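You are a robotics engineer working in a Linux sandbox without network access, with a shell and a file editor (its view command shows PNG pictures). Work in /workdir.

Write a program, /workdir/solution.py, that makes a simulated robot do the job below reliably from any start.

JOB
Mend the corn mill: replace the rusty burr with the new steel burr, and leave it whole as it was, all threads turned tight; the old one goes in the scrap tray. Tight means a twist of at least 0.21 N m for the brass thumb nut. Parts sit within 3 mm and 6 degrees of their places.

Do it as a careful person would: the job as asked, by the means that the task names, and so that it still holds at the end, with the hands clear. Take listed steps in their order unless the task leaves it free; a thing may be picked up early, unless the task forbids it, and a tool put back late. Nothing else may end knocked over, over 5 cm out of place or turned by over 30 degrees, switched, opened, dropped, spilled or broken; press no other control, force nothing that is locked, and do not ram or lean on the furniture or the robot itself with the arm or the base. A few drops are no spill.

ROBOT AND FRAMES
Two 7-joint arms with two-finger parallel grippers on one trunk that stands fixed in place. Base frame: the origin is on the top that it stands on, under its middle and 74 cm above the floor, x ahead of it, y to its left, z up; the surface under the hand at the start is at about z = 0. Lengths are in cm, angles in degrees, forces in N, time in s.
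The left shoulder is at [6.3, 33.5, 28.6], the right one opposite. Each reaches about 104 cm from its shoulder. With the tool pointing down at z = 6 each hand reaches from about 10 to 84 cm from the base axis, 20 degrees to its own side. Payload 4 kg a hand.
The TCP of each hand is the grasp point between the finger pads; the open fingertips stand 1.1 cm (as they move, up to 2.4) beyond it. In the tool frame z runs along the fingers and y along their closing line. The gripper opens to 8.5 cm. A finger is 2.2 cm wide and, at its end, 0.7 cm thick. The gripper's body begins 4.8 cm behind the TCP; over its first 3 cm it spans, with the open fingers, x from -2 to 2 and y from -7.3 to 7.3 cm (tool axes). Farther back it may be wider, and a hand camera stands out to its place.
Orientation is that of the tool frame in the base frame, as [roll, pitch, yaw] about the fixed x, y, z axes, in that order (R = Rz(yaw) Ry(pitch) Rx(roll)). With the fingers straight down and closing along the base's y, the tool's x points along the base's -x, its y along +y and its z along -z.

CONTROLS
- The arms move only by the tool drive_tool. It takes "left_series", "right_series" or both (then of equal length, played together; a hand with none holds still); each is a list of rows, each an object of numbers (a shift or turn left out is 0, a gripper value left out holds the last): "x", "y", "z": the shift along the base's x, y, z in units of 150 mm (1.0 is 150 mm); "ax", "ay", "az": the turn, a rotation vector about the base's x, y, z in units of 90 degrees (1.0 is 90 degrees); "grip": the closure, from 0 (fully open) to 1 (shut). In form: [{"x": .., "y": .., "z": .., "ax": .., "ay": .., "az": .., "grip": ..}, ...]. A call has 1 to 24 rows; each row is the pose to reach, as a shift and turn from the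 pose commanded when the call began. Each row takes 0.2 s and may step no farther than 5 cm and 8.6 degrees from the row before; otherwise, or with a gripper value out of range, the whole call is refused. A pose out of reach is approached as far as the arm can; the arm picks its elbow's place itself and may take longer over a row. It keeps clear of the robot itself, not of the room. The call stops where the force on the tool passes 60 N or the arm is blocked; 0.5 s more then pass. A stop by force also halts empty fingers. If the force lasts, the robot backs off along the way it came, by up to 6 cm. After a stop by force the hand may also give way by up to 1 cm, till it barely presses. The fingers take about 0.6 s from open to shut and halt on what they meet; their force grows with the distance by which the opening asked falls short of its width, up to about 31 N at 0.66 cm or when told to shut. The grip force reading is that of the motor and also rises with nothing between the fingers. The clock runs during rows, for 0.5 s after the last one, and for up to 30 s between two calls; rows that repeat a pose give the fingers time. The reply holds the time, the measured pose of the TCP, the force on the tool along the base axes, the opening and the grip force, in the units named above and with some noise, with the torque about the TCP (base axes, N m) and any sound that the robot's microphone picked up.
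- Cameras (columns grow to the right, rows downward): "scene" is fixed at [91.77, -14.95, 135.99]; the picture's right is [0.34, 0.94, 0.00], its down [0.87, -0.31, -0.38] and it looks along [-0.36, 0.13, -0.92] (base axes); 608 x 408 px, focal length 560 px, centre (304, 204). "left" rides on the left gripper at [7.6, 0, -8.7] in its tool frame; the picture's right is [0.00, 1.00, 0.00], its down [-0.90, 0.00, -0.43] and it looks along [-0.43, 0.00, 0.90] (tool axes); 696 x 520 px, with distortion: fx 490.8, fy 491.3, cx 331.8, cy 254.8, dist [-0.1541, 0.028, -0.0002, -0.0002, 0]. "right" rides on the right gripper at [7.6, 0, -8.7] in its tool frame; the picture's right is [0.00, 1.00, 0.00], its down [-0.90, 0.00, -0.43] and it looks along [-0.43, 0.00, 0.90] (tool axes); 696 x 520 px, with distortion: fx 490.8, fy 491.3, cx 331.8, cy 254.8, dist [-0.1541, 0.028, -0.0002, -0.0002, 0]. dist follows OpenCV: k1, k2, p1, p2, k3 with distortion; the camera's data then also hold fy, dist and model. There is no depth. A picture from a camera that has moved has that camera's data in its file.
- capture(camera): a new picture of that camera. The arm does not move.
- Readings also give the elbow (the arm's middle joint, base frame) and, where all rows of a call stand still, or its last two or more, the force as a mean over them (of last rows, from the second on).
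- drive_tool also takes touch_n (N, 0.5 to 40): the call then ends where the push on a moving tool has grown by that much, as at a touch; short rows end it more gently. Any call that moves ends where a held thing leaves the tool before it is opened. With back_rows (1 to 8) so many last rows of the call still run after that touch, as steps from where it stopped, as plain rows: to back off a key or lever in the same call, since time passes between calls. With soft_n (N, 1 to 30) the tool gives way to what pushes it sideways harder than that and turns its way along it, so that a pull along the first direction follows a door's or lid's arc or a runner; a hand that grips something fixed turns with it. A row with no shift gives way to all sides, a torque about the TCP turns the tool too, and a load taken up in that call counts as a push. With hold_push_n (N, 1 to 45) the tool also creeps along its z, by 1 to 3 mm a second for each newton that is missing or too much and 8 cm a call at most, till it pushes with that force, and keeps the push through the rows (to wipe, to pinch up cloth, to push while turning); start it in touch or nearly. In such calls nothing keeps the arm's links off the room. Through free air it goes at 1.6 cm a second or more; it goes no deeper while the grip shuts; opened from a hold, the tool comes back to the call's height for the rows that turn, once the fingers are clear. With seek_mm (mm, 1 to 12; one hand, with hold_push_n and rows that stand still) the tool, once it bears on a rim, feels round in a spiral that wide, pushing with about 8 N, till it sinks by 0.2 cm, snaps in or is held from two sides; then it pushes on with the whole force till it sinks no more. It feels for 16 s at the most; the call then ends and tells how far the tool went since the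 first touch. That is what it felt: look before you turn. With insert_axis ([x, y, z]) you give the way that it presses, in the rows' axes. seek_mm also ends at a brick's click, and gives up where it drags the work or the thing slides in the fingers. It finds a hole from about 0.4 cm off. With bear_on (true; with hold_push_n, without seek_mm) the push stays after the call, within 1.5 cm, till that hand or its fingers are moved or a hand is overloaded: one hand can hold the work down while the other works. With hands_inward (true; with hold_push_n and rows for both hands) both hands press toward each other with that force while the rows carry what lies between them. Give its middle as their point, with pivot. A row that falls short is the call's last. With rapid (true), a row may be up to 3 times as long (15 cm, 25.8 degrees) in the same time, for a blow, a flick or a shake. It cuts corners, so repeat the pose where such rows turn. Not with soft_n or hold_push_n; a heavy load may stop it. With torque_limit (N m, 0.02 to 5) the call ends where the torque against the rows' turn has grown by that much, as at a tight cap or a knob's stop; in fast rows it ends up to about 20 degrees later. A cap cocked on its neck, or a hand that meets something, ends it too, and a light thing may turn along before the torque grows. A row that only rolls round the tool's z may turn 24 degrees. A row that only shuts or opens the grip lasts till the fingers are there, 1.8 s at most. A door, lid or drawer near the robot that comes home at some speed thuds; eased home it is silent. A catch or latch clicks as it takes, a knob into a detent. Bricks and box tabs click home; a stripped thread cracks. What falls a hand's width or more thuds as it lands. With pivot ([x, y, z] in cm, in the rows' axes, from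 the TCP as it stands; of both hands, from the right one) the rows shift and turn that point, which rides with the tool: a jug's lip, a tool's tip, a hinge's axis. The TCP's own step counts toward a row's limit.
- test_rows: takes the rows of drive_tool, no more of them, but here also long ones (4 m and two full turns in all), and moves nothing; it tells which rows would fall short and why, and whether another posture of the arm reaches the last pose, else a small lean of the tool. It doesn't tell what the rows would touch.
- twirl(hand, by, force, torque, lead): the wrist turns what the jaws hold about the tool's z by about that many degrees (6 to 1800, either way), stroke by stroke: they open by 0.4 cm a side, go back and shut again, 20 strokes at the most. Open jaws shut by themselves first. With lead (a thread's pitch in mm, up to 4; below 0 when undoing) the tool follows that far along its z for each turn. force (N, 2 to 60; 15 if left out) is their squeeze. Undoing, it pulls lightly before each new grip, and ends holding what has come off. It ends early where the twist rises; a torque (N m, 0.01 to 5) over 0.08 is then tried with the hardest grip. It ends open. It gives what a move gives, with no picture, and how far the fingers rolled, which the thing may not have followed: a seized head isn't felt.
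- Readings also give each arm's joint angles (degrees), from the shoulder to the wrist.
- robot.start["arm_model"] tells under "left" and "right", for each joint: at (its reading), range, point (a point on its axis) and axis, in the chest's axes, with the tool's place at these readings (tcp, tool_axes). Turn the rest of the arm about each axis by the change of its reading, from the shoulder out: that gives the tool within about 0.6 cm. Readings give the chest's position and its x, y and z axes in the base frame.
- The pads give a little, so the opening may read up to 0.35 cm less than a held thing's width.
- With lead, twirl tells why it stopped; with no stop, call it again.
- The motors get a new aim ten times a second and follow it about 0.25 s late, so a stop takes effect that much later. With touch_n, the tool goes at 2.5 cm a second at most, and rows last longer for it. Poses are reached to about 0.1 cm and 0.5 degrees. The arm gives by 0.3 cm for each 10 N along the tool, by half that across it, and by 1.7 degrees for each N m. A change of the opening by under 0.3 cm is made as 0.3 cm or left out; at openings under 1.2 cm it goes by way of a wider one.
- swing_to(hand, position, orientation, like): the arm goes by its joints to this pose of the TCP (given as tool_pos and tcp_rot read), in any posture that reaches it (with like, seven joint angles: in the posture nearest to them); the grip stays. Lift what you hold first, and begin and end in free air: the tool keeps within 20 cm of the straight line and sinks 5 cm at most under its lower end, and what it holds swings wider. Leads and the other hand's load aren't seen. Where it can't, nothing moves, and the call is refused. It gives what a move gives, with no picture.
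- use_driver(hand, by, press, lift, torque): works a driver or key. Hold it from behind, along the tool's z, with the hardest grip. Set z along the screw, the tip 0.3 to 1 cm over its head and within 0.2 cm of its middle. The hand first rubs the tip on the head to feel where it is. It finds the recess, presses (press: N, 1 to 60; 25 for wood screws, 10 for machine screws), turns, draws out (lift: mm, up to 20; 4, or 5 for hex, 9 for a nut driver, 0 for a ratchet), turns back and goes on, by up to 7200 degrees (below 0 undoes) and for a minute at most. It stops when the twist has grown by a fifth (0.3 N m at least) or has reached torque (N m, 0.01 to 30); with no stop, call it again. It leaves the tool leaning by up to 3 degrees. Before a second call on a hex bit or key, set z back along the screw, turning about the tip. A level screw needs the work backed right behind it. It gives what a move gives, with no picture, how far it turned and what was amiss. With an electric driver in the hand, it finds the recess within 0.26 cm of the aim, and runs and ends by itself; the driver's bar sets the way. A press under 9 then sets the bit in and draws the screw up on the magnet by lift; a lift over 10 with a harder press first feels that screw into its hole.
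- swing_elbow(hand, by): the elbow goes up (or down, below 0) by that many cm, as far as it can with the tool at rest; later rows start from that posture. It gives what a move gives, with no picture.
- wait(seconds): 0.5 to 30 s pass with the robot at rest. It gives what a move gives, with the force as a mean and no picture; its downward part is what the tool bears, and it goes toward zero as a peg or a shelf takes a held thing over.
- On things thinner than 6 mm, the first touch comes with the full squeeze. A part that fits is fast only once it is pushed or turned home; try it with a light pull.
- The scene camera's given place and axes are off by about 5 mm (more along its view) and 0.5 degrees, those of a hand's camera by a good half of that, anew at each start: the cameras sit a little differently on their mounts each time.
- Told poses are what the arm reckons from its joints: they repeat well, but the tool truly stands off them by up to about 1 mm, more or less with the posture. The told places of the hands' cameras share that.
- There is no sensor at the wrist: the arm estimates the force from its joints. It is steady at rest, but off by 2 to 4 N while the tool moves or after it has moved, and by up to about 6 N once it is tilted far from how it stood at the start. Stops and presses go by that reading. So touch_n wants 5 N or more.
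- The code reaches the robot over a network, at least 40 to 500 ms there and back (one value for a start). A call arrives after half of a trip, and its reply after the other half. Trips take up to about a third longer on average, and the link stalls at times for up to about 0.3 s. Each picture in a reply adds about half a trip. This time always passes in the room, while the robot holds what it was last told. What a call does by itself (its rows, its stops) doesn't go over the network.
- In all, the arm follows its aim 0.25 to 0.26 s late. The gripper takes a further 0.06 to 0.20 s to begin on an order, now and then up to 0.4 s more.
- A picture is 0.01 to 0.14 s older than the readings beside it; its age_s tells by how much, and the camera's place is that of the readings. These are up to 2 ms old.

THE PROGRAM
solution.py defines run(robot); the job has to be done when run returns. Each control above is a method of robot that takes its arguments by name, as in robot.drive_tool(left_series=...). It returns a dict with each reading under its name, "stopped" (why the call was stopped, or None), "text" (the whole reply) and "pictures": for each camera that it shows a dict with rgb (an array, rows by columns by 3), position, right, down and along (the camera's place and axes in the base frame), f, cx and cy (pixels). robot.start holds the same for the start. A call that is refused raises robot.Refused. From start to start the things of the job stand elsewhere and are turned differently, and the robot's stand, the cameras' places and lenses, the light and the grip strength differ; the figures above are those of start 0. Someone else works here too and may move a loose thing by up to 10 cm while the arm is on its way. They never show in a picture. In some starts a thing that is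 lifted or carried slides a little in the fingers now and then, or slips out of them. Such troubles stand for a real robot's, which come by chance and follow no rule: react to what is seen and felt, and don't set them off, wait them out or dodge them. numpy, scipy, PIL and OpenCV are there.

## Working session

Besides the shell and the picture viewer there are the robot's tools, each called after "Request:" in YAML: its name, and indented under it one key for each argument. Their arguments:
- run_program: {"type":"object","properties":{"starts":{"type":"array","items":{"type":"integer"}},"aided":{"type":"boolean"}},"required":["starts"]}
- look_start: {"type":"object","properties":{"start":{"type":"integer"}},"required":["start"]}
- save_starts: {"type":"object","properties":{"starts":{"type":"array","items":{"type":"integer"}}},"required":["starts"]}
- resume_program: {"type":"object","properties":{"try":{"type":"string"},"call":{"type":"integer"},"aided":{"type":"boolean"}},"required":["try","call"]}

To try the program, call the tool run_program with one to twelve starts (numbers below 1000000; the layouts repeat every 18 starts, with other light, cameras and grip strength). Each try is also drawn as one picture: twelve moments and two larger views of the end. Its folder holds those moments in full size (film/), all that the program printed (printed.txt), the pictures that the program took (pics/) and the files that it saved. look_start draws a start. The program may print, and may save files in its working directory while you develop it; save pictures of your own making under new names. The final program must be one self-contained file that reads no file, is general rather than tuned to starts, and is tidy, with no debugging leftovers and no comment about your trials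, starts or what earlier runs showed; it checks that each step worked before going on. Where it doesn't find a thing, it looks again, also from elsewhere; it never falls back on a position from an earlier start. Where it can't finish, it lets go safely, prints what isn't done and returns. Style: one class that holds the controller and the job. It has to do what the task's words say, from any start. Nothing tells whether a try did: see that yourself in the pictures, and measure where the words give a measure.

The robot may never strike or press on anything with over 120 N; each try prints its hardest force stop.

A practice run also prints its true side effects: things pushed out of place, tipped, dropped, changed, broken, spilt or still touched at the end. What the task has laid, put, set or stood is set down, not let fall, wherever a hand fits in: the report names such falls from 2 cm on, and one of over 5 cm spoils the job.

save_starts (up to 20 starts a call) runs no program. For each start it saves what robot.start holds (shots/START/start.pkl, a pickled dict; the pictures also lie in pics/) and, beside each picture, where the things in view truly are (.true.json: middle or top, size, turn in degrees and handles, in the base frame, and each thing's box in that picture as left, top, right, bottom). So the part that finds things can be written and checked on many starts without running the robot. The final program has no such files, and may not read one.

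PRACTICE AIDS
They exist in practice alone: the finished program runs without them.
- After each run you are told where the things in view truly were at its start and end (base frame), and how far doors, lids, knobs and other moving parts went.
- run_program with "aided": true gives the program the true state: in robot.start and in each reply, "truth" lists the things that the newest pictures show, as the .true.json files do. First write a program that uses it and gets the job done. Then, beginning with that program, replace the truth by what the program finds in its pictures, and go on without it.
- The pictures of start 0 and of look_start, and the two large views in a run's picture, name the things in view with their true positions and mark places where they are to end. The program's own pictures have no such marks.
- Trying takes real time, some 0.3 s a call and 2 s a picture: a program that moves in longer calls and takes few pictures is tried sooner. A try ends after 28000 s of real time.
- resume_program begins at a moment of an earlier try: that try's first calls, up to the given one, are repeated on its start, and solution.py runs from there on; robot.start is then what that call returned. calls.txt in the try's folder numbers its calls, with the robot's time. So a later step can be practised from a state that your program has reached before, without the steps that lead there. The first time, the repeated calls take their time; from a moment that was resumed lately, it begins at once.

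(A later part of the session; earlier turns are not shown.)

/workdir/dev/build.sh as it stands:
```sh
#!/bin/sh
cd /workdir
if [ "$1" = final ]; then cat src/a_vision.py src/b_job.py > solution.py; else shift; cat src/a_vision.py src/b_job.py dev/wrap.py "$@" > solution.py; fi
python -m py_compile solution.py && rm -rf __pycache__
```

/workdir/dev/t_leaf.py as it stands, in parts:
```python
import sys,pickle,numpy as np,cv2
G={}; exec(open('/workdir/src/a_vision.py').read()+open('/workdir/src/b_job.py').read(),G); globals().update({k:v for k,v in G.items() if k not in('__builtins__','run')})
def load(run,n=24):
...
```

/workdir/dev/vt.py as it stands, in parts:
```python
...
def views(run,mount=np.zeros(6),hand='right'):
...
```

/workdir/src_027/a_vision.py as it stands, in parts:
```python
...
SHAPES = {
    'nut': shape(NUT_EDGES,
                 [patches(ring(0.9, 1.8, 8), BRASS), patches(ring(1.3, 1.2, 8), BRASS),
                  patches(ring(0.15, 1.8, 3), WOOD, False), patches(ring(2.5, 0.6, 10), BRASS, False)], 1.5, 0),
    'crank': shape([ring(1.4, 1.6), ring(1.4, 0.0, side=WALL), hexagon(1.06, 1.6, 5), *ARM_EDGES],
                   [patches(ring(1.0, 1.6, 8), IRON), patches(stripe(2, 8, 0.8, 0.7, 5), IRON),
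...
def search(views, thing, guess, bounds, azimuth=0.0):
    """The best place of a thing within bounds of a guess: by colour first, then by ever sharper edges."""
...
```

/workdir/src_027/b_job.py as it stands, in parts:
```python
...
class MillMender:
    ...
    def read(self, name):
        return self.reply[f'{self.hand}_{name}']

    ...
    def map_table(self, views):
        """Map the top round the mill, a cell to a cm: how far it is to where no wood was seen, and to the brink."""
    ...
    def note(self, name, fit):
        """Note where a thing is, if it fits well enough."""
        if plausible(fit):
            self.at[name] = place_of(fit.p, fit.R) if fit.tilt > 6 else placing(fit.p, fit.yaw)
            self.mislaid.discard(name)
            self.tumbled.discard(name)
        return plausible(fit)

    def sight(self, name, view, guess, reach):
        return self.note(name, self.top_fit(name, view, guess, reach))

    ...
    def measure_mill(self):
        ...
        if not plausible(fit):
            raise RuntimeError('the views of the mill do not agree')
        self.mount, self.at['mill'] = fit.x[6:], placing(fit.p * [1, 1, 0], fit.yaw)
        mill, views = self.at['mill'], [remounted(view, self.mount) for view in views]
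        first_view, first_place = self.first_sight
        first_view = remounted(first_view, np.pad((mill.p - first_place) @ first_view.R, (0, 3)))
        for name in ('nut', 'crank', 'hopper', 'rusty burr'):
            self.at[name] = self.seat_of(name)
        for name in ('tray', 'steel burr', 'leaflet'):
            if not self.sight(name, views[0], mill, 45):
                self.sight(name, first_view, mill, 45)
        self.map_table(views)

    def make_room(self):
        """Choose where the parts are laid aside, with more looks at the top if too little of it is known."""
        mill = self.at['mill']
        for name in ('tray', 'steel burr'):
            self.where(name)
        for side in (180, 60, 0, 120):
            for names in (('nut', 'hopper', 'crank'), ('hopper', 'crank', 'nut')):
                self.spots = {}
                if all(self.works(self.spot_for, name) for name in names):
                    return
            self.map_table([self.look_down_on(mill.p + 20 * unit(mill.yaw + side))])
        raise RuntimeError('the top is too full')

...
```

```bash
cd /workdir && cat src/a_vision.py
```

```text
"""Mend the corn mill: take it apart, change the burr, and build it up again.

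Lengths are in cm and angles in degrees. A part's origin is the middle of its bore at its underside.
A tool pose is [x, y, z, azimuth, lean, roll]: the azimuth is the bearing of the camera's side of the
hand, and a lean tips the fingers toward that bearing.
"""
from types import SimpleNamespace

import cv2
import numpy as np
from scipy.spatial.transform import Rotation

AHEAD, LEFT, UP = np.eye(3)
WOOD, STEEL, IRON, BRASS, RED, RUST, PAPER, HIDDEN = (1 << k for k in range(8))
TABLE_COLOUR = np.array([0.17, 0.325])      # redness and yellowness: the logarithms of red to green and green to blue


# ---------------------------------------------------------------- geometry

def unit(azimuth):
    return np.array([np.cos(np.radians(azimuth)), np.sin(np.radians(azimuth)), 0.0])


def bearing(v):
    return np.degrees(np.arctan2(v[1], v[0]))


def wrap(angle, period=360.0):
    return (angle + period / 2) % period - period / 2


def turn(vector):
    return Rotation.from_rotvec(vector, degrees=True).as_matrix()


def place_of(p, R):
    """A thing's place; its yaw is told by an axis that lies about level."""
    yaw = bearing(R[:, 0]) if abs(R[2, 0]) < 0.6 else bearing(R[:, 1]) - 90
    return SimpleNamespace(p=np.array(p, float), R=R, yaw=yaw, tilt=np.degrees(np.arccos(np.clip(R[2, 2], -1, 1))))


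def placing(p, yaw=0.0):
    """An upright thing's place."""
    return SimpleNamespace(p=np.array(p, float), R=turn(yaw * UP), yaw=yaw, tilt=0.0)


def on_its_side(at):
    return 45 < at.tilt < 135


def spread_out(points, at):
    """Points of a thing in the base frame; further columns are kept."""
    points = np.array(points, float)
    points[:, :3] = points[:, :3] @ at.R.T + at.p
    return points


# ---------------------------------------------------------------- what the things look like
# An edge sample is [point, tangent, side it is seen from]; a patch is [point, colours, wanted or not].

WALL = None


def ring(radius, z, count=30, x=0.0, side=UP):
    """A circle on a face that looks to a side, or round a wall."""
    return np.array([[*(radius * unit(a) + [x, 0, z]), *unit(a + 90), *(unit(a) if side is WALL else side)]
                     for a in np.arange(count) * 360 / count])


def line(a, b, count, side=UP):
    a, b = np.array(a, float), np.array(b, float)
    return np.array([[*(a + (b - a) * (k + 0.5) / count), *((b - a) / np.linalg.norm(b - a)), *side]
                     for k in range(count)])


def repeated(edges, times, first=0.0):
    return np.vstack([(edges.reshape(-1, 3) @ turn((first + k * 360 / times) * UP).T).reshape(-1, 9)
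                      for k in range(times)])


def shifted(samples, x=0.0, y=0.0, z=0.0):
    return samples + np.pad([x, y, z], (0, samples.shape[1] - 3))


def hexagon(flats, z, count):
    return repeated(line((flats / 2, -flats / 4.2, z), (flats / 2, flats / 4.2, z), count), 6)


def stripe(start, end, width, z, count, y=0.0):
    return np.vstack([line((start, y + s, z), (end, y + s, z), count) for s in (-width / 2, width / 2)])


def oblong(x, y, z, corner):
    return repeated(np.vstack([line((x, corner - y, z), (x, y - corner, z), 12),
                               line((corner - x, y, z), (x - corner, y, z), 12)]), 2)


def on_leaflet(edges):
    """Edges drawn flat round the leaflet's middle, tipped up as that leans."""
    edges = (shifted(edges, y=14.85).reshape(-1, 3) @ turn(63 * AHEAD).T).reshape(-1, 9)
    return np.hstack([edges[:, :6], np.tile(UP, (len(edges), 1))])


def patches(samples, colours, wanted=True):
    return np.array([[*s[:3], colours, wanted] for s in samples])


def shape(edges, colours, size, period, share=0.5):
    """A thing as it stands; a fit needs a share of its patches, and enough edge samples, in view for a full score."""
    edges = np.vstack(edges)
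    return SimpleNamespace(edges=edges, patches=np.vstack(colours), size=size, period=period, share=share,
                           enough=0.8 * share * len(edges), rest=placing((0, 0, 0)))


def burr_shape(colour, face):
    return shape([ring(2.8, 2.2, 48), hexagon(1.68, 2.2, 6), repeated(stripe(1.5, 2.5, 0.14, 2.2, 2, 0.4), 18)],
                 [patches(ring(1.25, 2.2, 6), face), patches(ring(2.25, 2.2, 18), face),
                  patches(ring(3.9, 0.0, 12), colour, False)], 2.8, 60)


NUT_EDGES = [ring(1.35, 1.8), ring(0.42, 1.8), ring(1.49, 0.7, side=WALL)]
ARM_EDGES = [stripe(1.8, 8.5, 1.54, 0.73, 14), ring(0.91, 5.24, 14, x=10)]
SPOKE_EDGES = [stripe(1.4, 3.5, 0.4, 3.42, 6), line((3.6, -0.15, 3.42), (3.6, 0.15, 3.42), 3),
               *(line((1.8, 0.2 * s, 2.85), (3.2, 0.2 * s, 2.85), 4, (0, s, 0)) for s in (-1, 1))]
FUNNEL_EDGES = [ring(6.19, 5.85), ring(6.19, 5.28, side=WALL), ring(5.78, 5.85), ring(3.33, 3.05),
                repeated(np.vstack(SPOKE_EDGES), 3, 30)]
PLATE_EDGES = [oblong(7.47, 5.98, 0.68, 0.6)] + [shifted(hexagon(1.17, 1.36, 1), x, y)
                                                  for x in (-6.2, 6.2) for y in (-4.7, 4.7)]
DRAWINGS = [(-14.8, 3.4), (-2.5, -10.5), (-2.5, -9.3), (5.2, 2), (15.2, 2), (11.4, -12.2)]      # the leaflet's red ones
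SHAPES = {
    'nut': shape(NUT_EDGES,
                 [patches(ring(0.9, 1.8, 8), BRASS), patches(ring(1.3, 1.2, 8), BRASS),
                  patches(ring(0.15, 1.8, 3), WOOD, False), patches(ring(2.5, 0.6, 10), BRASS, False)], 1.5, 0),
    'crank': shape([ring(1.4, 1.6), ring(1.4, 0.0, side=WALL), hexagon(1.06, 1.6, 5), *ARM_EDGES],
                   [patches(ring(1.0, 1.6, 8), IRON), patches(stripe(2, 8, 0.8, 0.7, 5), IRON),
                    patches(stripe(2.5, 8, 3.2, 0.7, 4), IRON, False),
                    patches(ring(0.6, 4.5, 4, x=10), WOOD | RUST)], 6.0, 360),
    'hopper': shape([*FUNNEL_EDGES, ring(1.3, 7.7, 24), ring(0.74, 7.7, 24)],
                    [patches(ring(4.4, 4.3, 12), STEEL), patches(ring(5.6, 5.6, 16), STEEL),
                     patches(ring(7.2, 5.5, 16), STEEL, False)], 4.0, 120),
    'steel burr': burr_shape(STEEL, STEEL | IRON),
    'rusty burr': burr_shape(RUST, RUST),
    'tray': shape([oblong(6.43, 5.48, 2.35, 1.2)],
                  [patches(oblong(5.3, 4.3, 1.0, 0)[::2], STEEL | RUST), patches(ring(2.5, 0.4, 6), STEEL | RUST),
                   patches(oblong(7.6, 6.6, 1.5, 0)[::2], STEEL, False)], 6.0, 180),
    'bare mill': shape([*PLATE_EDGES, ring(4.59, 6.9), ring(3.98, 6.9), ring(0.3, 17.4, 16)],
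                       [patches(ring(4.3, 6.9, 12), RED), patches(stripe(-7, 7, 7, 0.8, 2), RED)], 6.0, 180),
    'mill': shape([*PLATE_EDGES, shifted(np.vstack(FUNNEL_EDGES), z=6.2), shifted(np.vstack(ARM_EDGES), z=14),
                   shifted(np.vstack(NUT_EDGES), z=15.6)],
                  [patches(ring(5.2, 11.3, 16), STEEL), patches(ring(0.9, 17.4, 6), BRASS),
                   patches(stripe(2.5, 8.5, 0.6, 14.7, 4), IRON), patches(oblong(6.8, 5.3, 0.8, 1.5)[::4], RED),
                   patches(oblong(9.5, 8, 0, 0)[::6], RED, False)], 6.0, 360),
    'leaflet': shape([on_leaflet(oblong(21, 14.85, 0, 0))],
                     [patches(on_leaflet(oblong(20, 13.9, 0, 0)[::2]), PAPER | STEEL | BRASS),
                      patches(on_leaflet(oblong(19, 12.5, 0, 0)[::4]), PAPER | STEEL | BRASS | IRON | RED),
                      patches(on_leaflet(oblong(22.5, 16.4, 0, 0)[::3]), WOOD),
                      *(patches(on_leaflet(shifted(ring(0.9, 0, 5), *xy)), PAPER | STEEL | WOOD, False)
                        for xy in DRAWINGS)], 15.0, 360, share=0.9),
}


def outline(profile, side, count, x=0.0):
    """The outline of a turned wall, given as pairs of radius and height, seen from one side."""
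    return np.vstack([shifted(line(r * across + z * UP, r2 * across + z2 * UP, count, side), x)
                      for (r, z), (r2, z2) in zip(profile, profile[1:]) for across in np.cross([side, -side], UP)])


def turned(profile, count):
    """The edges of a turned wall that has tipped ahead."""
    return np.vstack([outline(profile, -AHEAD, count), *(ring(r, z, side=WALL) for r, z in profile)])


def underside(*circles):
    return np.vstack([ring(r, z, side=-UP) for r, z in circles])


def fallen(tilt, height, edges, colours, size, period=360, enough=0.8):
    """A thing that has fallen over by a tilt (a rotation vector), which leaves its origin at a height."""
    edges, R = np.vstack(edges), turn(tilt)
    points = edges[:, :3] @ R.T
    round_it = np.array([points[np.argmax(points @ unit(a))] + 1.3 * unit(a) for a in range(0, 360, 30)]) @ R
    thing = shape([edges], [*colours, patches(round_it, colours[0][0, 3], False)], size, period)
    thing.enough, thing.rest = enough * (edges[:, 6:] @ R[2] > 0.5).sum(), place_of(height * UP, R)
    return thing


def lying_crank(side):
    knob = outline([(0.8, 0.8), (1.25, 2.2), (1.4, 3.6), (0.91, 5.24)], side * LEFT, 4, x=10)
    hub = [ring(1.4, 1.6), underside((1.4, 0)), ring(1.4, 0, side=WALL), ring(1.4, 1.6, side=WALL)]
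    arm = [line((1.8, 0.77 * side, z), (8.5, 0.77 * side, z), 14, side * LEFT) for z in (0, 0.73)]
    colours = [patches(stripe(2, 9, 0.8, 0.36, 6), IRON), patches(ring(1.0, 0.8, 8), IRON),
               patches(outline([(0.7, 1.2), (1.0, 4.0)], LEFT, 3, x=10), RUST),
               *(patches(stripe(2.5, 7.5, 0, z, 3), IRON | STEEL, False) for z in (-1.2, 1.9))]
    return fallen(82 * side * AHEAD, 1.3, [knob, *hub, *arm], colours, 6.0)


def lying_burr(colour):
    return fallen(90 * LEFT, 2.8, [turned([(2.8, 0), (2.8, 2.2)], 6), SHAPES['steel burr'].edges, underside((2.8, 0))],
                  [patches(ring(2.1, 1.1, 12), colour)], 2.8)


def plain_burr(colour, tilt):
    """A burr with its plain face up."""
    z, side = (0, -UP) if tilt else (2.2, UP)
    edges = np.vstack([ring(2.8, z, 48), hexagon(1.68, z, 6)])
    edges[:, 6:] = side
    colours = [patches(ring(r, z, 12), colour) for r in (1.4, 2.25)]
    return fallen(tilt * LEFT, 2.2 - z, [edges], colours, 2.8, 60, enough=1.4)


def lying_hopper():
    walls = [ring(r, z, 48, side=WALL)[17:32] for r, z in ((3.78, 0), (3.78, 3.0), (5.9, 5.85))]
    top = [ring(5.82, 5.9, 20), ring(0.74, 7.7, 12), outline([(1.3, 6.5), (1.3, 7.7)], -AHEAD, 5)]
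    spots = [*(stripe(-3.2, -2.4, width, z, 1) for width in (1.5, 4.5) for z in (0.7, 2.0)),
             stripe(-0.8, 0.8, 1, 7, 2), stripe(3, 5, 4, 5.7, 1)]
    return fallen(68 * LEFT, 3.55, walls + top, [patches(spot, STEEL | IRON) for spot in spots], 4.0)


def upturned_hopper():
    edges = underside((3.78, 0), (3.36, 0), (1.3, 2.8), (0.76, 2.8), (6.2, 5.6))
    colours = [patches(ring(r, z, 12), STEEL | IRON) for r, z in ((3.57, 0), (1.03, 2.8), (5.4, 4.8))]
    return fallen(180 * LEFT, 7.5, [edges], colours, 8.0, 0)


NUT_COLOURS = [patches(ring(1.15, 1.2, 8), BRASS), patches(ring(0.7, 0.3, 6), BRASS)]
FALLEN = {
    'nut': [fallen(90 * LEFT, 1.5, [turned([(1.0, 0), (1.0, 0.5), (1.5, 0.75), (1.5, 1.7)], 3), *NUT_EDGES[:2],
                                    underside((0.42, 0), (1.0, 0))], NUT_COLOURS, 1.5),
            fallen(180 * LEFT, 1.8, [underside((0.42, 0), (1.0, 0), (1.5, 0.75))], NUT_COLOURS, 1.5, 0)],
    'crank': [lying_crank(1), lying_crank(-1)],
    'hopper': [lying_hopper(), upturned_hopper()],
    'steel burr': [lying_burr(STEEL | IRON), plain_burr(STEEL, 180)],
    'rusty burr': [lying_burr(RUST), plain_burr(RUST, 0)],      # scrap stands as well on either face
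}


# ---------------------------------------------------------------- pictures

def colour_cast(colours, light):
    """By how much a picture's wood is redder and yellower than the table's is."""
    cast = np.zeros(2)
    for leeway in (0.17, 0.12, 0.12):
        woody = (abs(colours - TABLE_COLOUR - cast).max(axis=2) < leeway) & (light > 90)
        if woody.mean() > 0.05:
            cast = np.average(colours[woody], axis=0, weights=light[woody] ** 4) - TABLE_COLOUR
    return cast


def colour_labels(image):
    """Colour flags for each pixel."""
    colours, light = -np.diff(np.log(image + 4)), image.max(axis=2)
    red_clipped = (image[..., 0] > 246) & (image[..., 1] < 250) & (colours[..., 1] > 0.17)
    colours[red_clipped, 0] = np.maximum(colours[red_clipped, 0], TABLE_COLOUR[0])
    redness, yellowness = np.moveaxis(colours - colour_cast(colours[::4, ::4], light[::4, ::4]), 2, 0)
    glare = (image[..., :2].min(axis=2) > np.where(yellowness > 0.24, 165, 205)) & (redness < 0.09)
    wood = (abs(redness - 0.19) < 0.12) & (abs(yellowness - 0.37) < 0.15) & (light > 55)
    return (WOOD * wood
            + STEEL * ((redness < 0.08) & (redness + yellowness < 0.17) & (light > 55))
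            + IRON * ((redness < 0.12) & (yellowness < 0.16) & (light < 110))
            + BRASS * ((yellowness > 0.6) | (yellowness - redness > 0.4) | glare)
            + RED * ((redness > 0.36) & (yellowness < 0.2))
            + RUST * ((redness > 0.3) & (abs(yellowness - 0.38) < 0.22))
            + PAPER * ((abs(redness - 0.03) < 0.08) & (abs(yellowness - 0.1) < 0.11) & (light > 95))).astype(np.uint8)


def view_of(picture):
    """A picture with its camera, its colour flags and its grain (the edges' direction, as a doubled angle)."""
    image = cv2.GaussianBlur(np.asarray(picture['rgb'], np.float32), (0, 0), 0.7)
    gx, gy = (cv2.Sobel(image, -1, k, 1 - k, scale=1 / 8) for k in (1, 0))
    xx, yy, xy = (cv2.GaussianBlur((a * b).sum(axis=2), (0, 0), 0.8) for a, b in ((gx, gx), (gy, gy), (gx, gy)))
    labels = colour_labels(image)
    bare = cv2.erode(labels & WOOD, np.ones((5, 5), np.uint8))
    axes = np.array([picture['right'], picture['down'], picture['along']]).T
    return SimpleNamespace(
        image=image, labels=labels, grain=np.dstack([yy - xx, -2 * xy]) * ((1 - bare) / (xx + yy + 60))[..., None],
        p=np.array(picture['position'], float), R=Rotation.from_matrix(axes).as_matrix(),
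        focal=np.array([picture['f'], picture.get('fy', picture['f'])]),
        centre=np.array([picture['cx'], picture['cy']]), dist=np.array(picture.get('dist', np.zeros(5)), float))


def remounted(view, change):
    """The view with its camera shifted and turned in its own axes."""
    return SimpleNamespace(**dict(vars(view), p=view.p + view.R @ change[:3], R=view.R @ turn(change[3:])))


def project(view, points):
    c = (points - view.p) @ view.R
    x, y = (c[..., k] / np.maximum(c[..., 2], 1e-3) for k in (0, 1))
    r = np.minimum(x * x + y * y, 1.5)
    k1, k2, p1, p2, k3 = view.dist
    g = 1 + r * (k1 + r * (k2 + r * k3))
    return np.stack([x * g + 2 * p1 * x * y + p2 * (r + 2 * x * x),
                     y * g + p1 * (r + 2 * y * y) + 2 * p2 * x * y], axis=-1) * view.focal + view.centre


def hide(view, points):
    """Flag the pixels that a convex body covers."""
    points = points[(points - view.p) @ view.R[:, 2] > 0.5 * np.linalg.norm(points - view.p, axis=1)]
    if len(points):
        cv2.fillConvexPoly(view.labels, cv2.convexHull(np.round(project(view, points)).astype(np.int32)), HIDDEN)


def fingertip(opening):
    """How far the fingertips stand beyond the TCP."""
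    return 2.35 - 1.2 * (opening / 8.5) ** 2.5


def hide_fingers(view, hand, opening):
    y, tip = opening / 2, fingertip(opening)
    for side in (-1, 1):
        for solid in ([(y, tip), (y + 0.9, tip), (y + 1.7, tip - 1.9), (y, tip - 3.8), (y + 1.7, tip - 3.8)],
                      [(y + 0.1, tip - 3.2), (y + 2.4, tip - 3.2), (7.3, -5.0), (y * 0.8, -5.5)]):
            hide(view, spread_out([(x, side * a, b) for a, b in solid for x in (-1.1, 1.2)], hand))


def top_only(view, bodies):
    """The view with some convex bodies hidden, and all that lies beyond the top."""
    wood = cv2.morphologyEx(view.labels & WOOD, cv2.MORPH_OPEN, np.ones((11, 11), np.uint8))
    if wood.any():
        cv2.fillConvexPoly(wood, cv2.convexHull(cv2.findNonZero(wood)), WOOD)
    view = SimpleNamespace(**dict(vars(view), labels=np.where(wood, view.labels, HIDDEN).astype(np.uint8)))
    for points in bodies:
        hide(view, points)
    return view


def without_glare(view):
    """The view with no white glare counted as brass."""
    glare = (view.labels & BRASS) * (view.labels & (STEEL | PAPER) > 0)
    return SimpleNamespace(**dict(vars(view), labels=view.labels - glare))


def labels_at(view, uv):
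    height, width = view.labels.shape
    u, v = np.round(uv[..., 0]).astype(int), np.round(uv[..., 1]).astype(int)
    inside = (u > 1) & (u < width - 2) & (v > 1) & (v < height - 2)
    return np.where(inside, view.labels[v * inside, u * inside], HIDDEN)


def read_at(layer, uv):
    return cv2.remap(layer, np.clip(uv, -9, 9999).astype(np.float32), None, cv2.INTER_LINEAR)


def edges_in(view, edges, p, R):
    """Pixels, directions and visibility of a thing's edge samples, for one place or a stack of places."""
    points, tangents, sides = (edges[:, k:k + 3] @ np.swapaxes(R, -1, -2) for k in (0, 3, 6))
    points = points + p[..., None, :]
    uv = project(view, points)
    along = project(view, points + 0.02 * tangents) - uv
    sight = view.p - points
    seen = ((sight * sides).sum(axis=-1) > 0.15 * np.linalg.norm(sight, axis=-1)) & (labels_at(view, uv) != HIDDEN)
    return uv, along / (np.linalg.norm(along, axis=-1, keepdims=True) + 1e-12), seen


def along_grain(grain, along):
    return grain[..., 0] * (along[..., 0] ** 2 - along[..., 1] ** 2) + grain[..., 1] * 2 * along[..., 0] * along[..., 1]


def colour_score(views, thing, p, R):
    """How well the colours agree at a stack of places; both the thing and its surroundings have to."""
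    points = thing.patches[:, :3] @ np.swapaxes(R, -1, -2) + p[:, None]
    labels = np.array([labels_at(view, project(view, points)) for view in views])
    seen, wanted = labels != HIDDEN, thing.patches[:, 4] > 0
    agree = (((labels & thing.patches[:, 3].astype(int)) > 0) == wanted) & seen
    seen, agree = seen.sum(axis=0), agree.sum(axis=0)
    score = agree[:, wanted].sum(axis=1) / np.maximum(seen[:, wanted].sum(axis=1), thing.share * wanted.sum())
    return score * (1 - (seen - agree)[:, ~wanted].sum(axis=1) / (seen[:, ~wanted].sum(axis=1) + 4))


def edge_score(views, thing, p, R, blur):
    """How well the edges agree at a stack of places, with the pictures' edges smeared by blur cm."""
    total, count = 0.0, 0
    for view in views:
        pixels = max(0.5, blur * view.focal[0] / np.linalg.norm(p[0] - view.p))
        uv, along, seen = edges_in(view, thing.edges, p, R)
        grain = read_at(cv2.GaussianBlur(view.grain, (0, 0), pixels), uv)
        total += (along_grain(grain, along) * seen).sum(axis=1) * (1 + pixels / 3)
        count += seen.sum(axis=1)
    return total / np.maximum(count, thing.enough)


def nearest_edges(view, edges, p, R, reach):
    """For each edge sample the picture's nearest edge within reach pixels: place, normal, weight, visibility."""
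    uv, along, seen = edges_in(view, edges, p, R)
    normal = along[:, ::-1] * [1, -1]
    steps = np.arange(-reach - 1, reach + 1.01, 0.5)
    across = uv[:, None] + steps[:, None] * normal[:, None]
    profile = sum(read_at(view.image, across + k * along[:, None]) for k in (-1.5, 0, 1.5)) / 3
    slope = np.linalg.norm(profile[:, 2:] - profile[:, :-2], axis=2)
    before, here, after, steps = slope[:, :-2], slope[:, 1:-1], slope[:, 2:], steps[2:-2]
    grain = read_at(view.grain, across[:, 2:-2])
    parallel = along_grain(grain, along[:, None]) > 0.8 * np.linalg.norm(grain, axis=2)
    weight = ((here >= before) & (here > after) & parallel) * here ** 2 / (here ** 2 + 25)
    best = np.arange(len(uv)), np.argmax(weight * np.exp(-(steps / reach) ** 2), axis=1)
    fraction = np.clip(0.25 * (before - after)[best] / np.minimum((before - 2 * here + after)[best], -1e-6), -0.3, 0.3)
    return uv + (steps[best[1]] + fraction)[:, None] * normal, normal, weight[best] * seen, seen


def displaced(guess, x, azimuth):
    """Places reached from a guess by shifts and turns, given along and across a bearing."""
    axes = turn(azimuth * UP)
    return guess.p + x[..., :3] @ axes.T, turn(x[..., 3:6] @ axes.T) @ guess.R


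def refine(views, thing, guess, doubt, azimuth=0.0, first=(), mount_doubt=(0,) * 6, reaches=(5, 3, 2, 2)):
    """Fit a thing's place (and the camera's mount) to the pictures' edges; a doubt of 0 fixes that freedom."""
    doubt, x = np.array([*doubt, *mount_doubt], float), np.pad(np.array(first, float), (0, 12 - len(first)))
    free = np.flatnonzero(doubt)

    def state(x):
        return [remounted(view, x[6:]) for view in views], *displaced(guess, x, azimuth)

    def misses(x):
        cameras, p, R = state(x)
        points = thing.edges[:, :3] @ R.T + p
        return np.concatenate([((project(c, points) - m[0]) * m[1]).sum(axis=1) for c, m in zip(cameras, matches)])

    for reach in reaches:
        cameras, p, R = state(x)
        matches = [nearest_edges(camera, thing.edges, p, R, reach) for camera in cameras]
        weight, seen = (np.concatenate([m[k] for m in matches]) for k in (2, 3))
        miss, step = misses(x), np.zeros(len(free))
        slope = np.array([misses(x + 0.001 * doubt[k] * np.eye(12)[k]) - miss for k in free]).T * 1000
        for _ in range(4):
            trust = 0.3 * weight / (1 + ((miss + slope @ step) / (0.4 * reach)) ** 2) ** 2
            step = -np.linalg.solve(slope.T @ (trust[:, None] * slope) + np.eye(len(free)),
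                                    slope.T @ (trust * miss) + x[free] / doubt[free])
        x[free] += step * doubt[free]
    cameras, p, R = state(x)
    return SimpleNamespace(**vars(place_of(p, R)), x=x,
                           edges=(weight / (1 + (misses(x) / 1.2) ** 4)).sum() / max(seen.sum(), thing.enough),
                           colours=colour_score(cameras, thing, p[None], R[None])[0])


def search(views, thing, guess, bounds, azimuth=0.0):
    """The best place of a thing within bounds of a guess: by colour first, then by ever sharper edges."""
    random = np.random.default_rng(0)
    bounds = np.array([*bounds[:5], min(bounds[5], thing.period / 2)], float)
    scale = np.array([1, 1, 1] + [57.3 / thing.size] * 3)
    step = min(bounds[0] / 2, max(0.6, thing.size / 7))
    count = int(np.clip(np.prod(np.maximum(1.5 * bounds / scale / step, 1)), 1000, 60000))
    x = random.uniform(-1, 1, (count, 6)) * bounds * (np.arange(count) > 0)[:, None]
    x = x[np.argsort(-colour_score(views, thing, *displaced(guess, x, azimuth)))[:1000], None]
    for keep in (64, 32, 16, 10, 6, 4, 3, 3):
        p, R = displaced(guess, x.reshape(-1, 6), azimuth)
        score = (colour_score(views, thing, p, R) + edge_score(views, thing, p, R, 0.6 * step)).reshape(len(x), -1)
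        order = np.argsort(-score.max(axis=1))[:keep]
        parents = x[order, score.argmax(axis=1)[order]]
        noise = random.normal(size=(keep, 640 // keep, 6)) * np.minimum(step * scale, bounds / 2)
        noise[:, 0] = 0
        x, step = np.clip(parents[:, None] + noise, -bounds, bounds), 0.65 * step
    fits = [refine(views, thing, guess, bounds / 2, azimuth, first, reaches=(8, 5, 3, 2, 2)) for first in parents]
    best = max(fits, key=merit)
    spun = np.array([[*best.x[:5], yaw] for yaw in np.arange(-bounds[5], bounds[5] + 1)])
    first = spun[np.argmax(edge_score(views, thing, *displaced(guess, spun, azimuth), 0.03))]
    return max(best, refine(views, thing, guess, bounds / 2, azimuth, first), key=merit)


def survey(views, thing, guess):
    """Fit a standing thing and the camera's mount to views from several sides, beginning with each view's own fit."""
    places = np.concatenate([search([view], thing, guess, [2.5, 2.5, 0, 0, 0, 5]).p[:2] for view in views])
    slopes = np.vstack([np.hstack([np.eye(2), -view.R[:2, :2]]) for view in views])
    x, y, *shift = np.linalg.lstsq(slopes, places, rcond=None)[0]
    return refine(views, thing, placing((x, y, 0), guess.yaw), [0.5, 0.5, 0.1, 0, 0, 2], first=[0] * 6 + shift,
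                  mount_doubt=[0.25] * 6, reaches=(12, 10, 8, 6, 4, 3, 2, 2))


def merit(fit):
    return fit.edges + 0.3 * fit.colours


def plausible(fit):
    return fit.edges > 0.38 and fit.colours > (0.2 if fit.edges > 0.8 else 0.4)


def lie_of(name, at):
    """The shape that goes with the way in which a thing lies."""
    return min((SHAPES[name], *FALLEN.get(name, ())), key=lambda thing: np.linalg.norm(thing.rest.R[2] - at.R[2]))


def best_lie(view, name, p, reach, floor_under):
    """The best fit of a part that has fallen near a place, over all the ways in which it can come to lie or lean."""
    fits = []
    for thing in (SHAPES[name], *FALLEN[name]):
        start = place_of([*p[:2], thing.rest.p[2] + floor_under(p)], thing.rest.R)
        fit = search([view], thing, start, [reach, reach, 0, 0, 0, 180])
        fit.p[2] = thing.rest.p[2] + floor_under(fit.p)
        fit = search([view], thing, fit, [1.5 * thing.size, 1.5 * thing.size, 0, 0, 0, 180])
        for rise, tilt in ((1.5, 30), (0, 20)):
            leaning = search([view], thing, fit, [1.5, 1.5, min(rise, thing.size / 2), tilt, tilt, 10])
            if leaning.p[2] > thing.rest.p[2] - 0.2:
                break
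        fits.append(leaning if merit(leaning) > merit(fit) + 0.1 else fit)
    return max(fits, key=lambda fit: merit(fit) * min(fit.colours, 0.7))


def nut_in(views, hopper):
    """How a nut that lies anyhow in the hopper fits some views; that goes by its colour alone."""
    grid = np.mgrid[-4.4:4.5:0.2, -4.4:4.5:0.2, 4.4:5].reshape(3, -1).T
    grid = grid[np.hypot(*grid.T[:2]) < 4.4] + hopper.p
    brass = np.any([labels_at(without_glare(view), project(view, grid)) & BRASS for view in views], axis=0)
    covered = (np.linalg.norm(grid[:, None] - grid[brass], axis=2) < 1.8).sum(axis=1)
    middle = grid[covered == covered.max()].mean(axis=0)
    return SimpleNamespace(**vars(placing(middle - 0.9 * UP)), edges=0.5, colours=covered.max() / 75)
```

```bash
cd /workdir && python - <<'E'
p='src/b_job.py'
s=open(p).read()
old="""        for name in ('tray', 'steel burr', 'leaflet'):
            if not self.sight(name, views[0], mill, 45):
                self.sight(name, first_view, mill, 45)
        self.map_table(views)
"""
new="""        for name in ('tray', 'steel burr'):
            if not self.sight(name, views[0], mill, 45):
                self.sight(name, first_view, mill, 45)
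        self.note('leaflet', search([first_view, *views], SHAPES['leaflet'], mill, [45, 45, 0, 0, 0, 180]))
        self.map_table(views)
"""
assert old in s
open(p,'w').write(s.replace(old,new))
E
awk 'length>120{print FILENAME": "FNR}' src/*.py; cat dev/x_fall.py; echo ------; cat dev/x_nut.py; echo -----; cat dev/x_mix.py; echo ----; cat dev/wrap.py
```

```text
# ---- experiment: drop each part on purpose from the carrying height and let the program recover
import os as _os
_NUM=int(_os.getcwd().rsplit('start',1)[-1]) if 'start' in _os.getcwd() else 0
_S.drop=False; _rng=np.random.default_rng(_NUM)
_series=MillMender.series
def _series2(self,poses,opening=None):
    out=_series(self,poses,opening)
    if _S.drop and self.held and _sys._getframe(1).f_code.co_name=='move' and 'carry' in _stack():
        P=np.array(poses); d=np.linalg.norm(P[:,:2]-self.at['mill'].p[:2],axis=1); e=np.linalg.norm(P[:,:2]-P[-1,:2],axis=1)
        ok=np.flatnonzero((P[:,2]>P[:,2].max()-3)&(d>(11 if self.held!='nut' else 8))&((e>9)|(self.held!='rusty burr')))
        if len(ok):
            k=int(_rng.choice(ok)); rows=out[f'{self.hand}_series']; _S.drop=False
            for r in rows[k:]: r['grip']=float(1-(self.grip.width+0.8)/8.53)
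            del rows[k+4:]; _say('   DROP',self.held,'row',k,_r(poses[k])); name=self.held
            self.call('drive_tool',**out); self.aim=self.measured(); self.lose_hold(); self.jaws(0); raise RuntimeError('dropped '+name)
    return out
MillMender.series=_series2
def run(robot):
    _S.job=J=MillMender(_Log(robot))
    for step in (J.find_mill,J.measure_mill,J.make_room,J.undo_nut): J.attempt(step)
    for name in ('nut','crank','hopper','rusty burr','steel burr'):
        _S.drop=True; t=J.reply['t']
        try: J.attempt(*((J.scrap,) if name=='rusty burr' else (J.install,name) if name=='steel burr' else (J.lay_aside,name))); ok=True
        except MillMender.Stuck: ok=False
        T=[x for x in _S.truth or [] if x['name']==_N[name]]
        print('RESULT',name,ok,'not dropped' if _S.drop else '',f"{J.reply['t']-t:.0f}s",[(x['centre'],x['tilt']) for x in T])
        if not ok:
            _S.drop=False; J.give_up()
            if J.held: break
            if name in J.mislaid: J.at.pop(name,None)
        if J.reply['t']>1100: break
    print('end')
------

# ---- experiment: drop the nut over the hopper on purpose, on its way off and on its way on
import os as _os
_NUM=int(_os.getcwd().rsplit('start',1)[-1]) if 'start' in _os.getcwd() else 0
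_S.drop=False; _rng=np.random.default_rng(_NUM)
_carry=MillMender.carry
def _carry2(self,p,yaws,height,bother=None):
    if _S.drop and self.held=='nut':
        _S.drop=False; q=self.at['mill'].p+_rng.uniform(0.6,5)*unit(_rng.uniform(0,360))
        _carry(self,q+17*UP,range(0,360,15),_rng.uniform(2,4)); _say('   DROP nut',_r(q))
        name=self.held; self.held=None; self.jaws(4); self.held=name; self.lose_hold(); self.jaws(0); raise RuntimeError('dropped nut')
    return _carry(self,p,yaws,height,bother)
MillMender.carry=_carry2
def run(robot):
    _S.job=J=MillMender(_Log(robot))
    for step in (J.find_mill,J.measure_mill,J.make_room,J.undo_nut): J.attempt(step)
    for k,step in enumerate([(J.lay_aside,'nut'),(J.run_nut_down,)]):
        _S.drop=True; t=J.reply['t']
        try: J.attempt(*step); ok=True
        except MillMender.Stuck: ok=False
        T=[x for x in _S.truth or [] if x['name']==_N['nut']]
        print('RESULT',k,ok,'not dropped' if _S.drop else '',f"{J.reply['t']-t:.0f}s",[(x['centre'],x['tilt']) for x in T])
        if not ok: J.give_up(); break
    else: J.attempt(J.tighten_nut)
    print('end')
-----

# ---- experiment: drop the nut over the hopper on purpose, on its way off and on its way on
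import os as _os
_NUM=int(_os.getcwd().rsplit('start',1)[-1]) if 'start' in _os.getcwd() else 0
_S.drop=False; _rng=np.random.default_rng(_NUM)
_carry=MillMender.carry
def _carry2(self,p,yaws,height,bother=None):
    if _S.drop and self.held=='nut':
        _S.drop=False; q=self.at['mill'].p+_rng.uniform(0.6,5)*unit(_rng.uniform(0,360))
        _carry(self,q+17*UP,range(0,360,15),_rng.uniform(2,4)); _say('   DROP nut',_r(q))
        name=self.held; self.held=None; self.jaws(4); self.held=name; self.lose_hold(); self.jaws(0); raise RuntimeError('dropped nut')
    return _carry(self,p,yaws,height,bother)
MillMender.carry=_carry2
_plain=run
def run(robot):
    if _NUM>118: return _plain(robot)
    _S.job=J=MillMender(_Log(robot))
    for step in (J.find_mill,J.measure_mill,J.make_room,J.undo_nut): J.attempt(step)
    for k,step in enumerate([(J.lay_aside,'nut'),(J.run_nut_down,)]):
        _S.drop=True; t=J.reply['t']
        try: J.attempt(*step); ok=True
        except MillMender.Stuck: ok=False
        T=[x for x in _S.truth or [] if x['name']==_N['nut']]
        print('RESULT',k,ok,'not dropped' if _S.drop else '',f"{J.reply['t']-t:.0f}s",[(x['centre'],x['tilt']) for x in T])
        if not ok: J.give_up(); break
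    else: J.attempt(J.tighten_nut)
    print('end')
----


# ======== development only: log of calls, pictures and fits ========
import pickle as _pk, time as _tm, sys as _sys
_N={'nut':'brass thumb nut','crank':'mill crank','hopper':'mill hopper','rusty burr':'rusty burr','steel burr':'steel burr','tray':'scrap','leaflet':'leaflet','mill':'mill hopper'}
def _true(truth,name):
    T={t['name']:t for t in truth or []}
    if _N[name] not in T: return None
    t=T[_N[name]]; yaw=t['yaw']
    if name=='tray': return placing(np.array(t['top'])*[1,1,0],yaw)
    c=np.array(t['centre'],float)
    if name=='leaflet': return placing(c*[1,1,0]-9.65*unit(yaw+90),yaw)
    if name=='mill': return placing(c*[1,1,0],yaw)
    if name=='crank':
        s=np.radians(t['tilt']); c=c-(4.9*np.cos(s)+2.7*np.sin(s))*unit(yaw)-[0,0,2.7*np.cos(s)-4.9*np.sin(s)]
    else: c[2]-={'nut':0.9,'hopper':3.85}.get(name,1.1)
    a=placing(c,yaw); a.tilt=t['tilt']; return a
_TR=open('trace.txt','w'); _S=SimpleNamespace(job=None,truth=None)
def _say(*a): print(*a,file=_TR,flush=True)
def _stack():
    f=_sys._getframe(2); o=[]; name=''
    while f:
        if f.f_locals.get('self') is _S.job and f.f_code.co_name not in('call','attempt','works','run','<genexpr>','<listcomp>','look'):
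            o.append(f.f_code.co_name); name=name or (f.f_locals.get('name') if f.f_code.co_name not in('use',) else '') or ''
        f=f.f_back
    return '.'.join(o[::-1])+(':'+name.replace(' ','_') if name else '')
def _r(v,n=2): return ' '.join(f'{x:.{n}f}' for x in v)
class _Log:
    def __init__(self, robot):
        self._r=robot; self.Refused,self.start,self._n,self._f=robot.Refused,robot.start,0,open('log.pkl','wb')
        self._rec('start',{},robot.start,'start')
    def _rec(self,name,k,rep,tag):
        pics={c:dict(p,rgb=cv2.imencode('.png',np.ascontiguousarray(p['rgb']),[cv2.IMWRITE_PNG_COMPRESSION,1])[1].tobytes()) for c,p in rep.get('pictures',{}).items()}
        if pics: _S.truth=rep.get('truth')
        _pk.dump(dict(n=self._n,name=name,args=k,tag=tag,cpu=_tm.process_time(),wall=_tm.time(),rep=dict(rep,pictures=pics),mount=None if _S.job is None else _S.job.mount),self._f); self._f.flush()
    def __getattr__(self,name):
        def f(**k):
            tag=_stack()
            try: rep=getattr(self._r,name)(**k)
            except self.Refused as e:
                _say(self._n,tag,name,'REFUSED',e); raise
            if name!='test_rows': self._n+=1
            self._rec(name,k,rep,tag); h=_S.job.hand or 'right'
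            if name=='test_rows':
                if 'every row' not in rep['text']: _say('    test',tag,rep['text'][:200])
            elif 't' in rep:
                e=rep[h+'_tcp_rot']; extra=[x for x in rep['text'][rep['text'].find('chest axes'):].split('\n')[1:] if not x.startswith('stopped')]
                _say(f"{self._n} t{rep['t']:.0f} {tag} {'' if name=='drive_tool' else name} [{_r(rep[h+'_tool_pos'])} | {e[2]:.0f} {-e[1]:.1f} {wrap(e[0]-180):.1f}] F{_r(rep[h+'_force'],0)} Mz{rep[h+'_moment'][2]} w{rep[h+'_gripper_width']} J{_r(rep[h+'_joint angles'],0)} e{rep[h+'_elbow'][2]:.0f} {(rep['stopped'] or '')[:110]} {extra or ''}")
            else: _say(self._n,'PIC',tag)
            return rep
        return f
_plausible=plausible
_MID={'nut':(0,0,0.9),'crank':(4.9,0,2.7),'hopper':(0,0,3.85),'steel burr':(0,0,1.1),'rusty burr':(0,0,1.1)}
def plausible(fit):
    L=_sys._getframe(1).f_locals; name=L.get('name') if _sys._getframe(1).f_code.co_name in('note','glimpse','confirm') else _S.job.held or 'mill'
    if not getattr(fit,'said',0):
        fit.said=1; t=_true(_S.truth,name); per=SHAPES[name].period; e=fit.p-t.p if t else 0
        if t and name in _MID and max(t.tilt,fit.tilt)>15: e=fit.p+fit.R@_MID[name]-[x['centre'] for x in _S.truth if x['name']==_N[name]][0]
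        _say(f"      fit {name} [{_r(fit.p)}] yaw {fit.yaw:.1f} tilt {fit.tilt:.1f} e{fit.edges:.2f} c{fit.colours:.2f}"+('' if _plausible(fit) else ' NO')+(f" ERR {_r(e)} yaw {wrap(fit.yaw-t.yaw,per) if per else 0:.1f} true tilt {t.tilt}" if t else '')+(' mount '+_r(fit.x[6:]) if hasattr(fit,'x') and fit.x[6:].any() else ''))
    return _plausible(fit)
_print=print
def print(*a,**k):
    if 'file' not in k: _print('!!!',*a,file=_TR,flush=True); _print(f"t{_S.job.reply['t']:.0f}",end=' ')
    _print(*a,**k)
_choose=MillMender.spot_for
def _choose2(self,name):
    new=name not in self.spots; at=_choose(self,name)
    if new: _say('   SPOT',name,_r(at.p,0),round(at.yaw))
    return at
MillMender.spot_for=_choose2
def _after(job): pass
def run(robot):
    _S.job=J=MillMender(_Log(robot)); J.run(); _after(J); print(f'cpu {_tm.process_time():.0f}')
```

```bash
cd /workdir && sh dev/build.sh dev && time python dev/dry.py 1 2>&1 | tail -8; ls runs | tail -15
```

```text
t330 The mill is mended.
t330 cpu 6
026_start146
026_start164
026_start182
027_start131
027_start133
027_start134
027_start136
027_start139
027_start141
027_start142
027_start143
027_start144
027_start147
027_start148
027_start200
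real	0m5.619s
user	0m5.508s
sys	0m0.148s
```

```bash
cd /workdir && sh dev/build.sh dev dev/x_fall.py && cp -r src src_028
```

```text
(no output)
```

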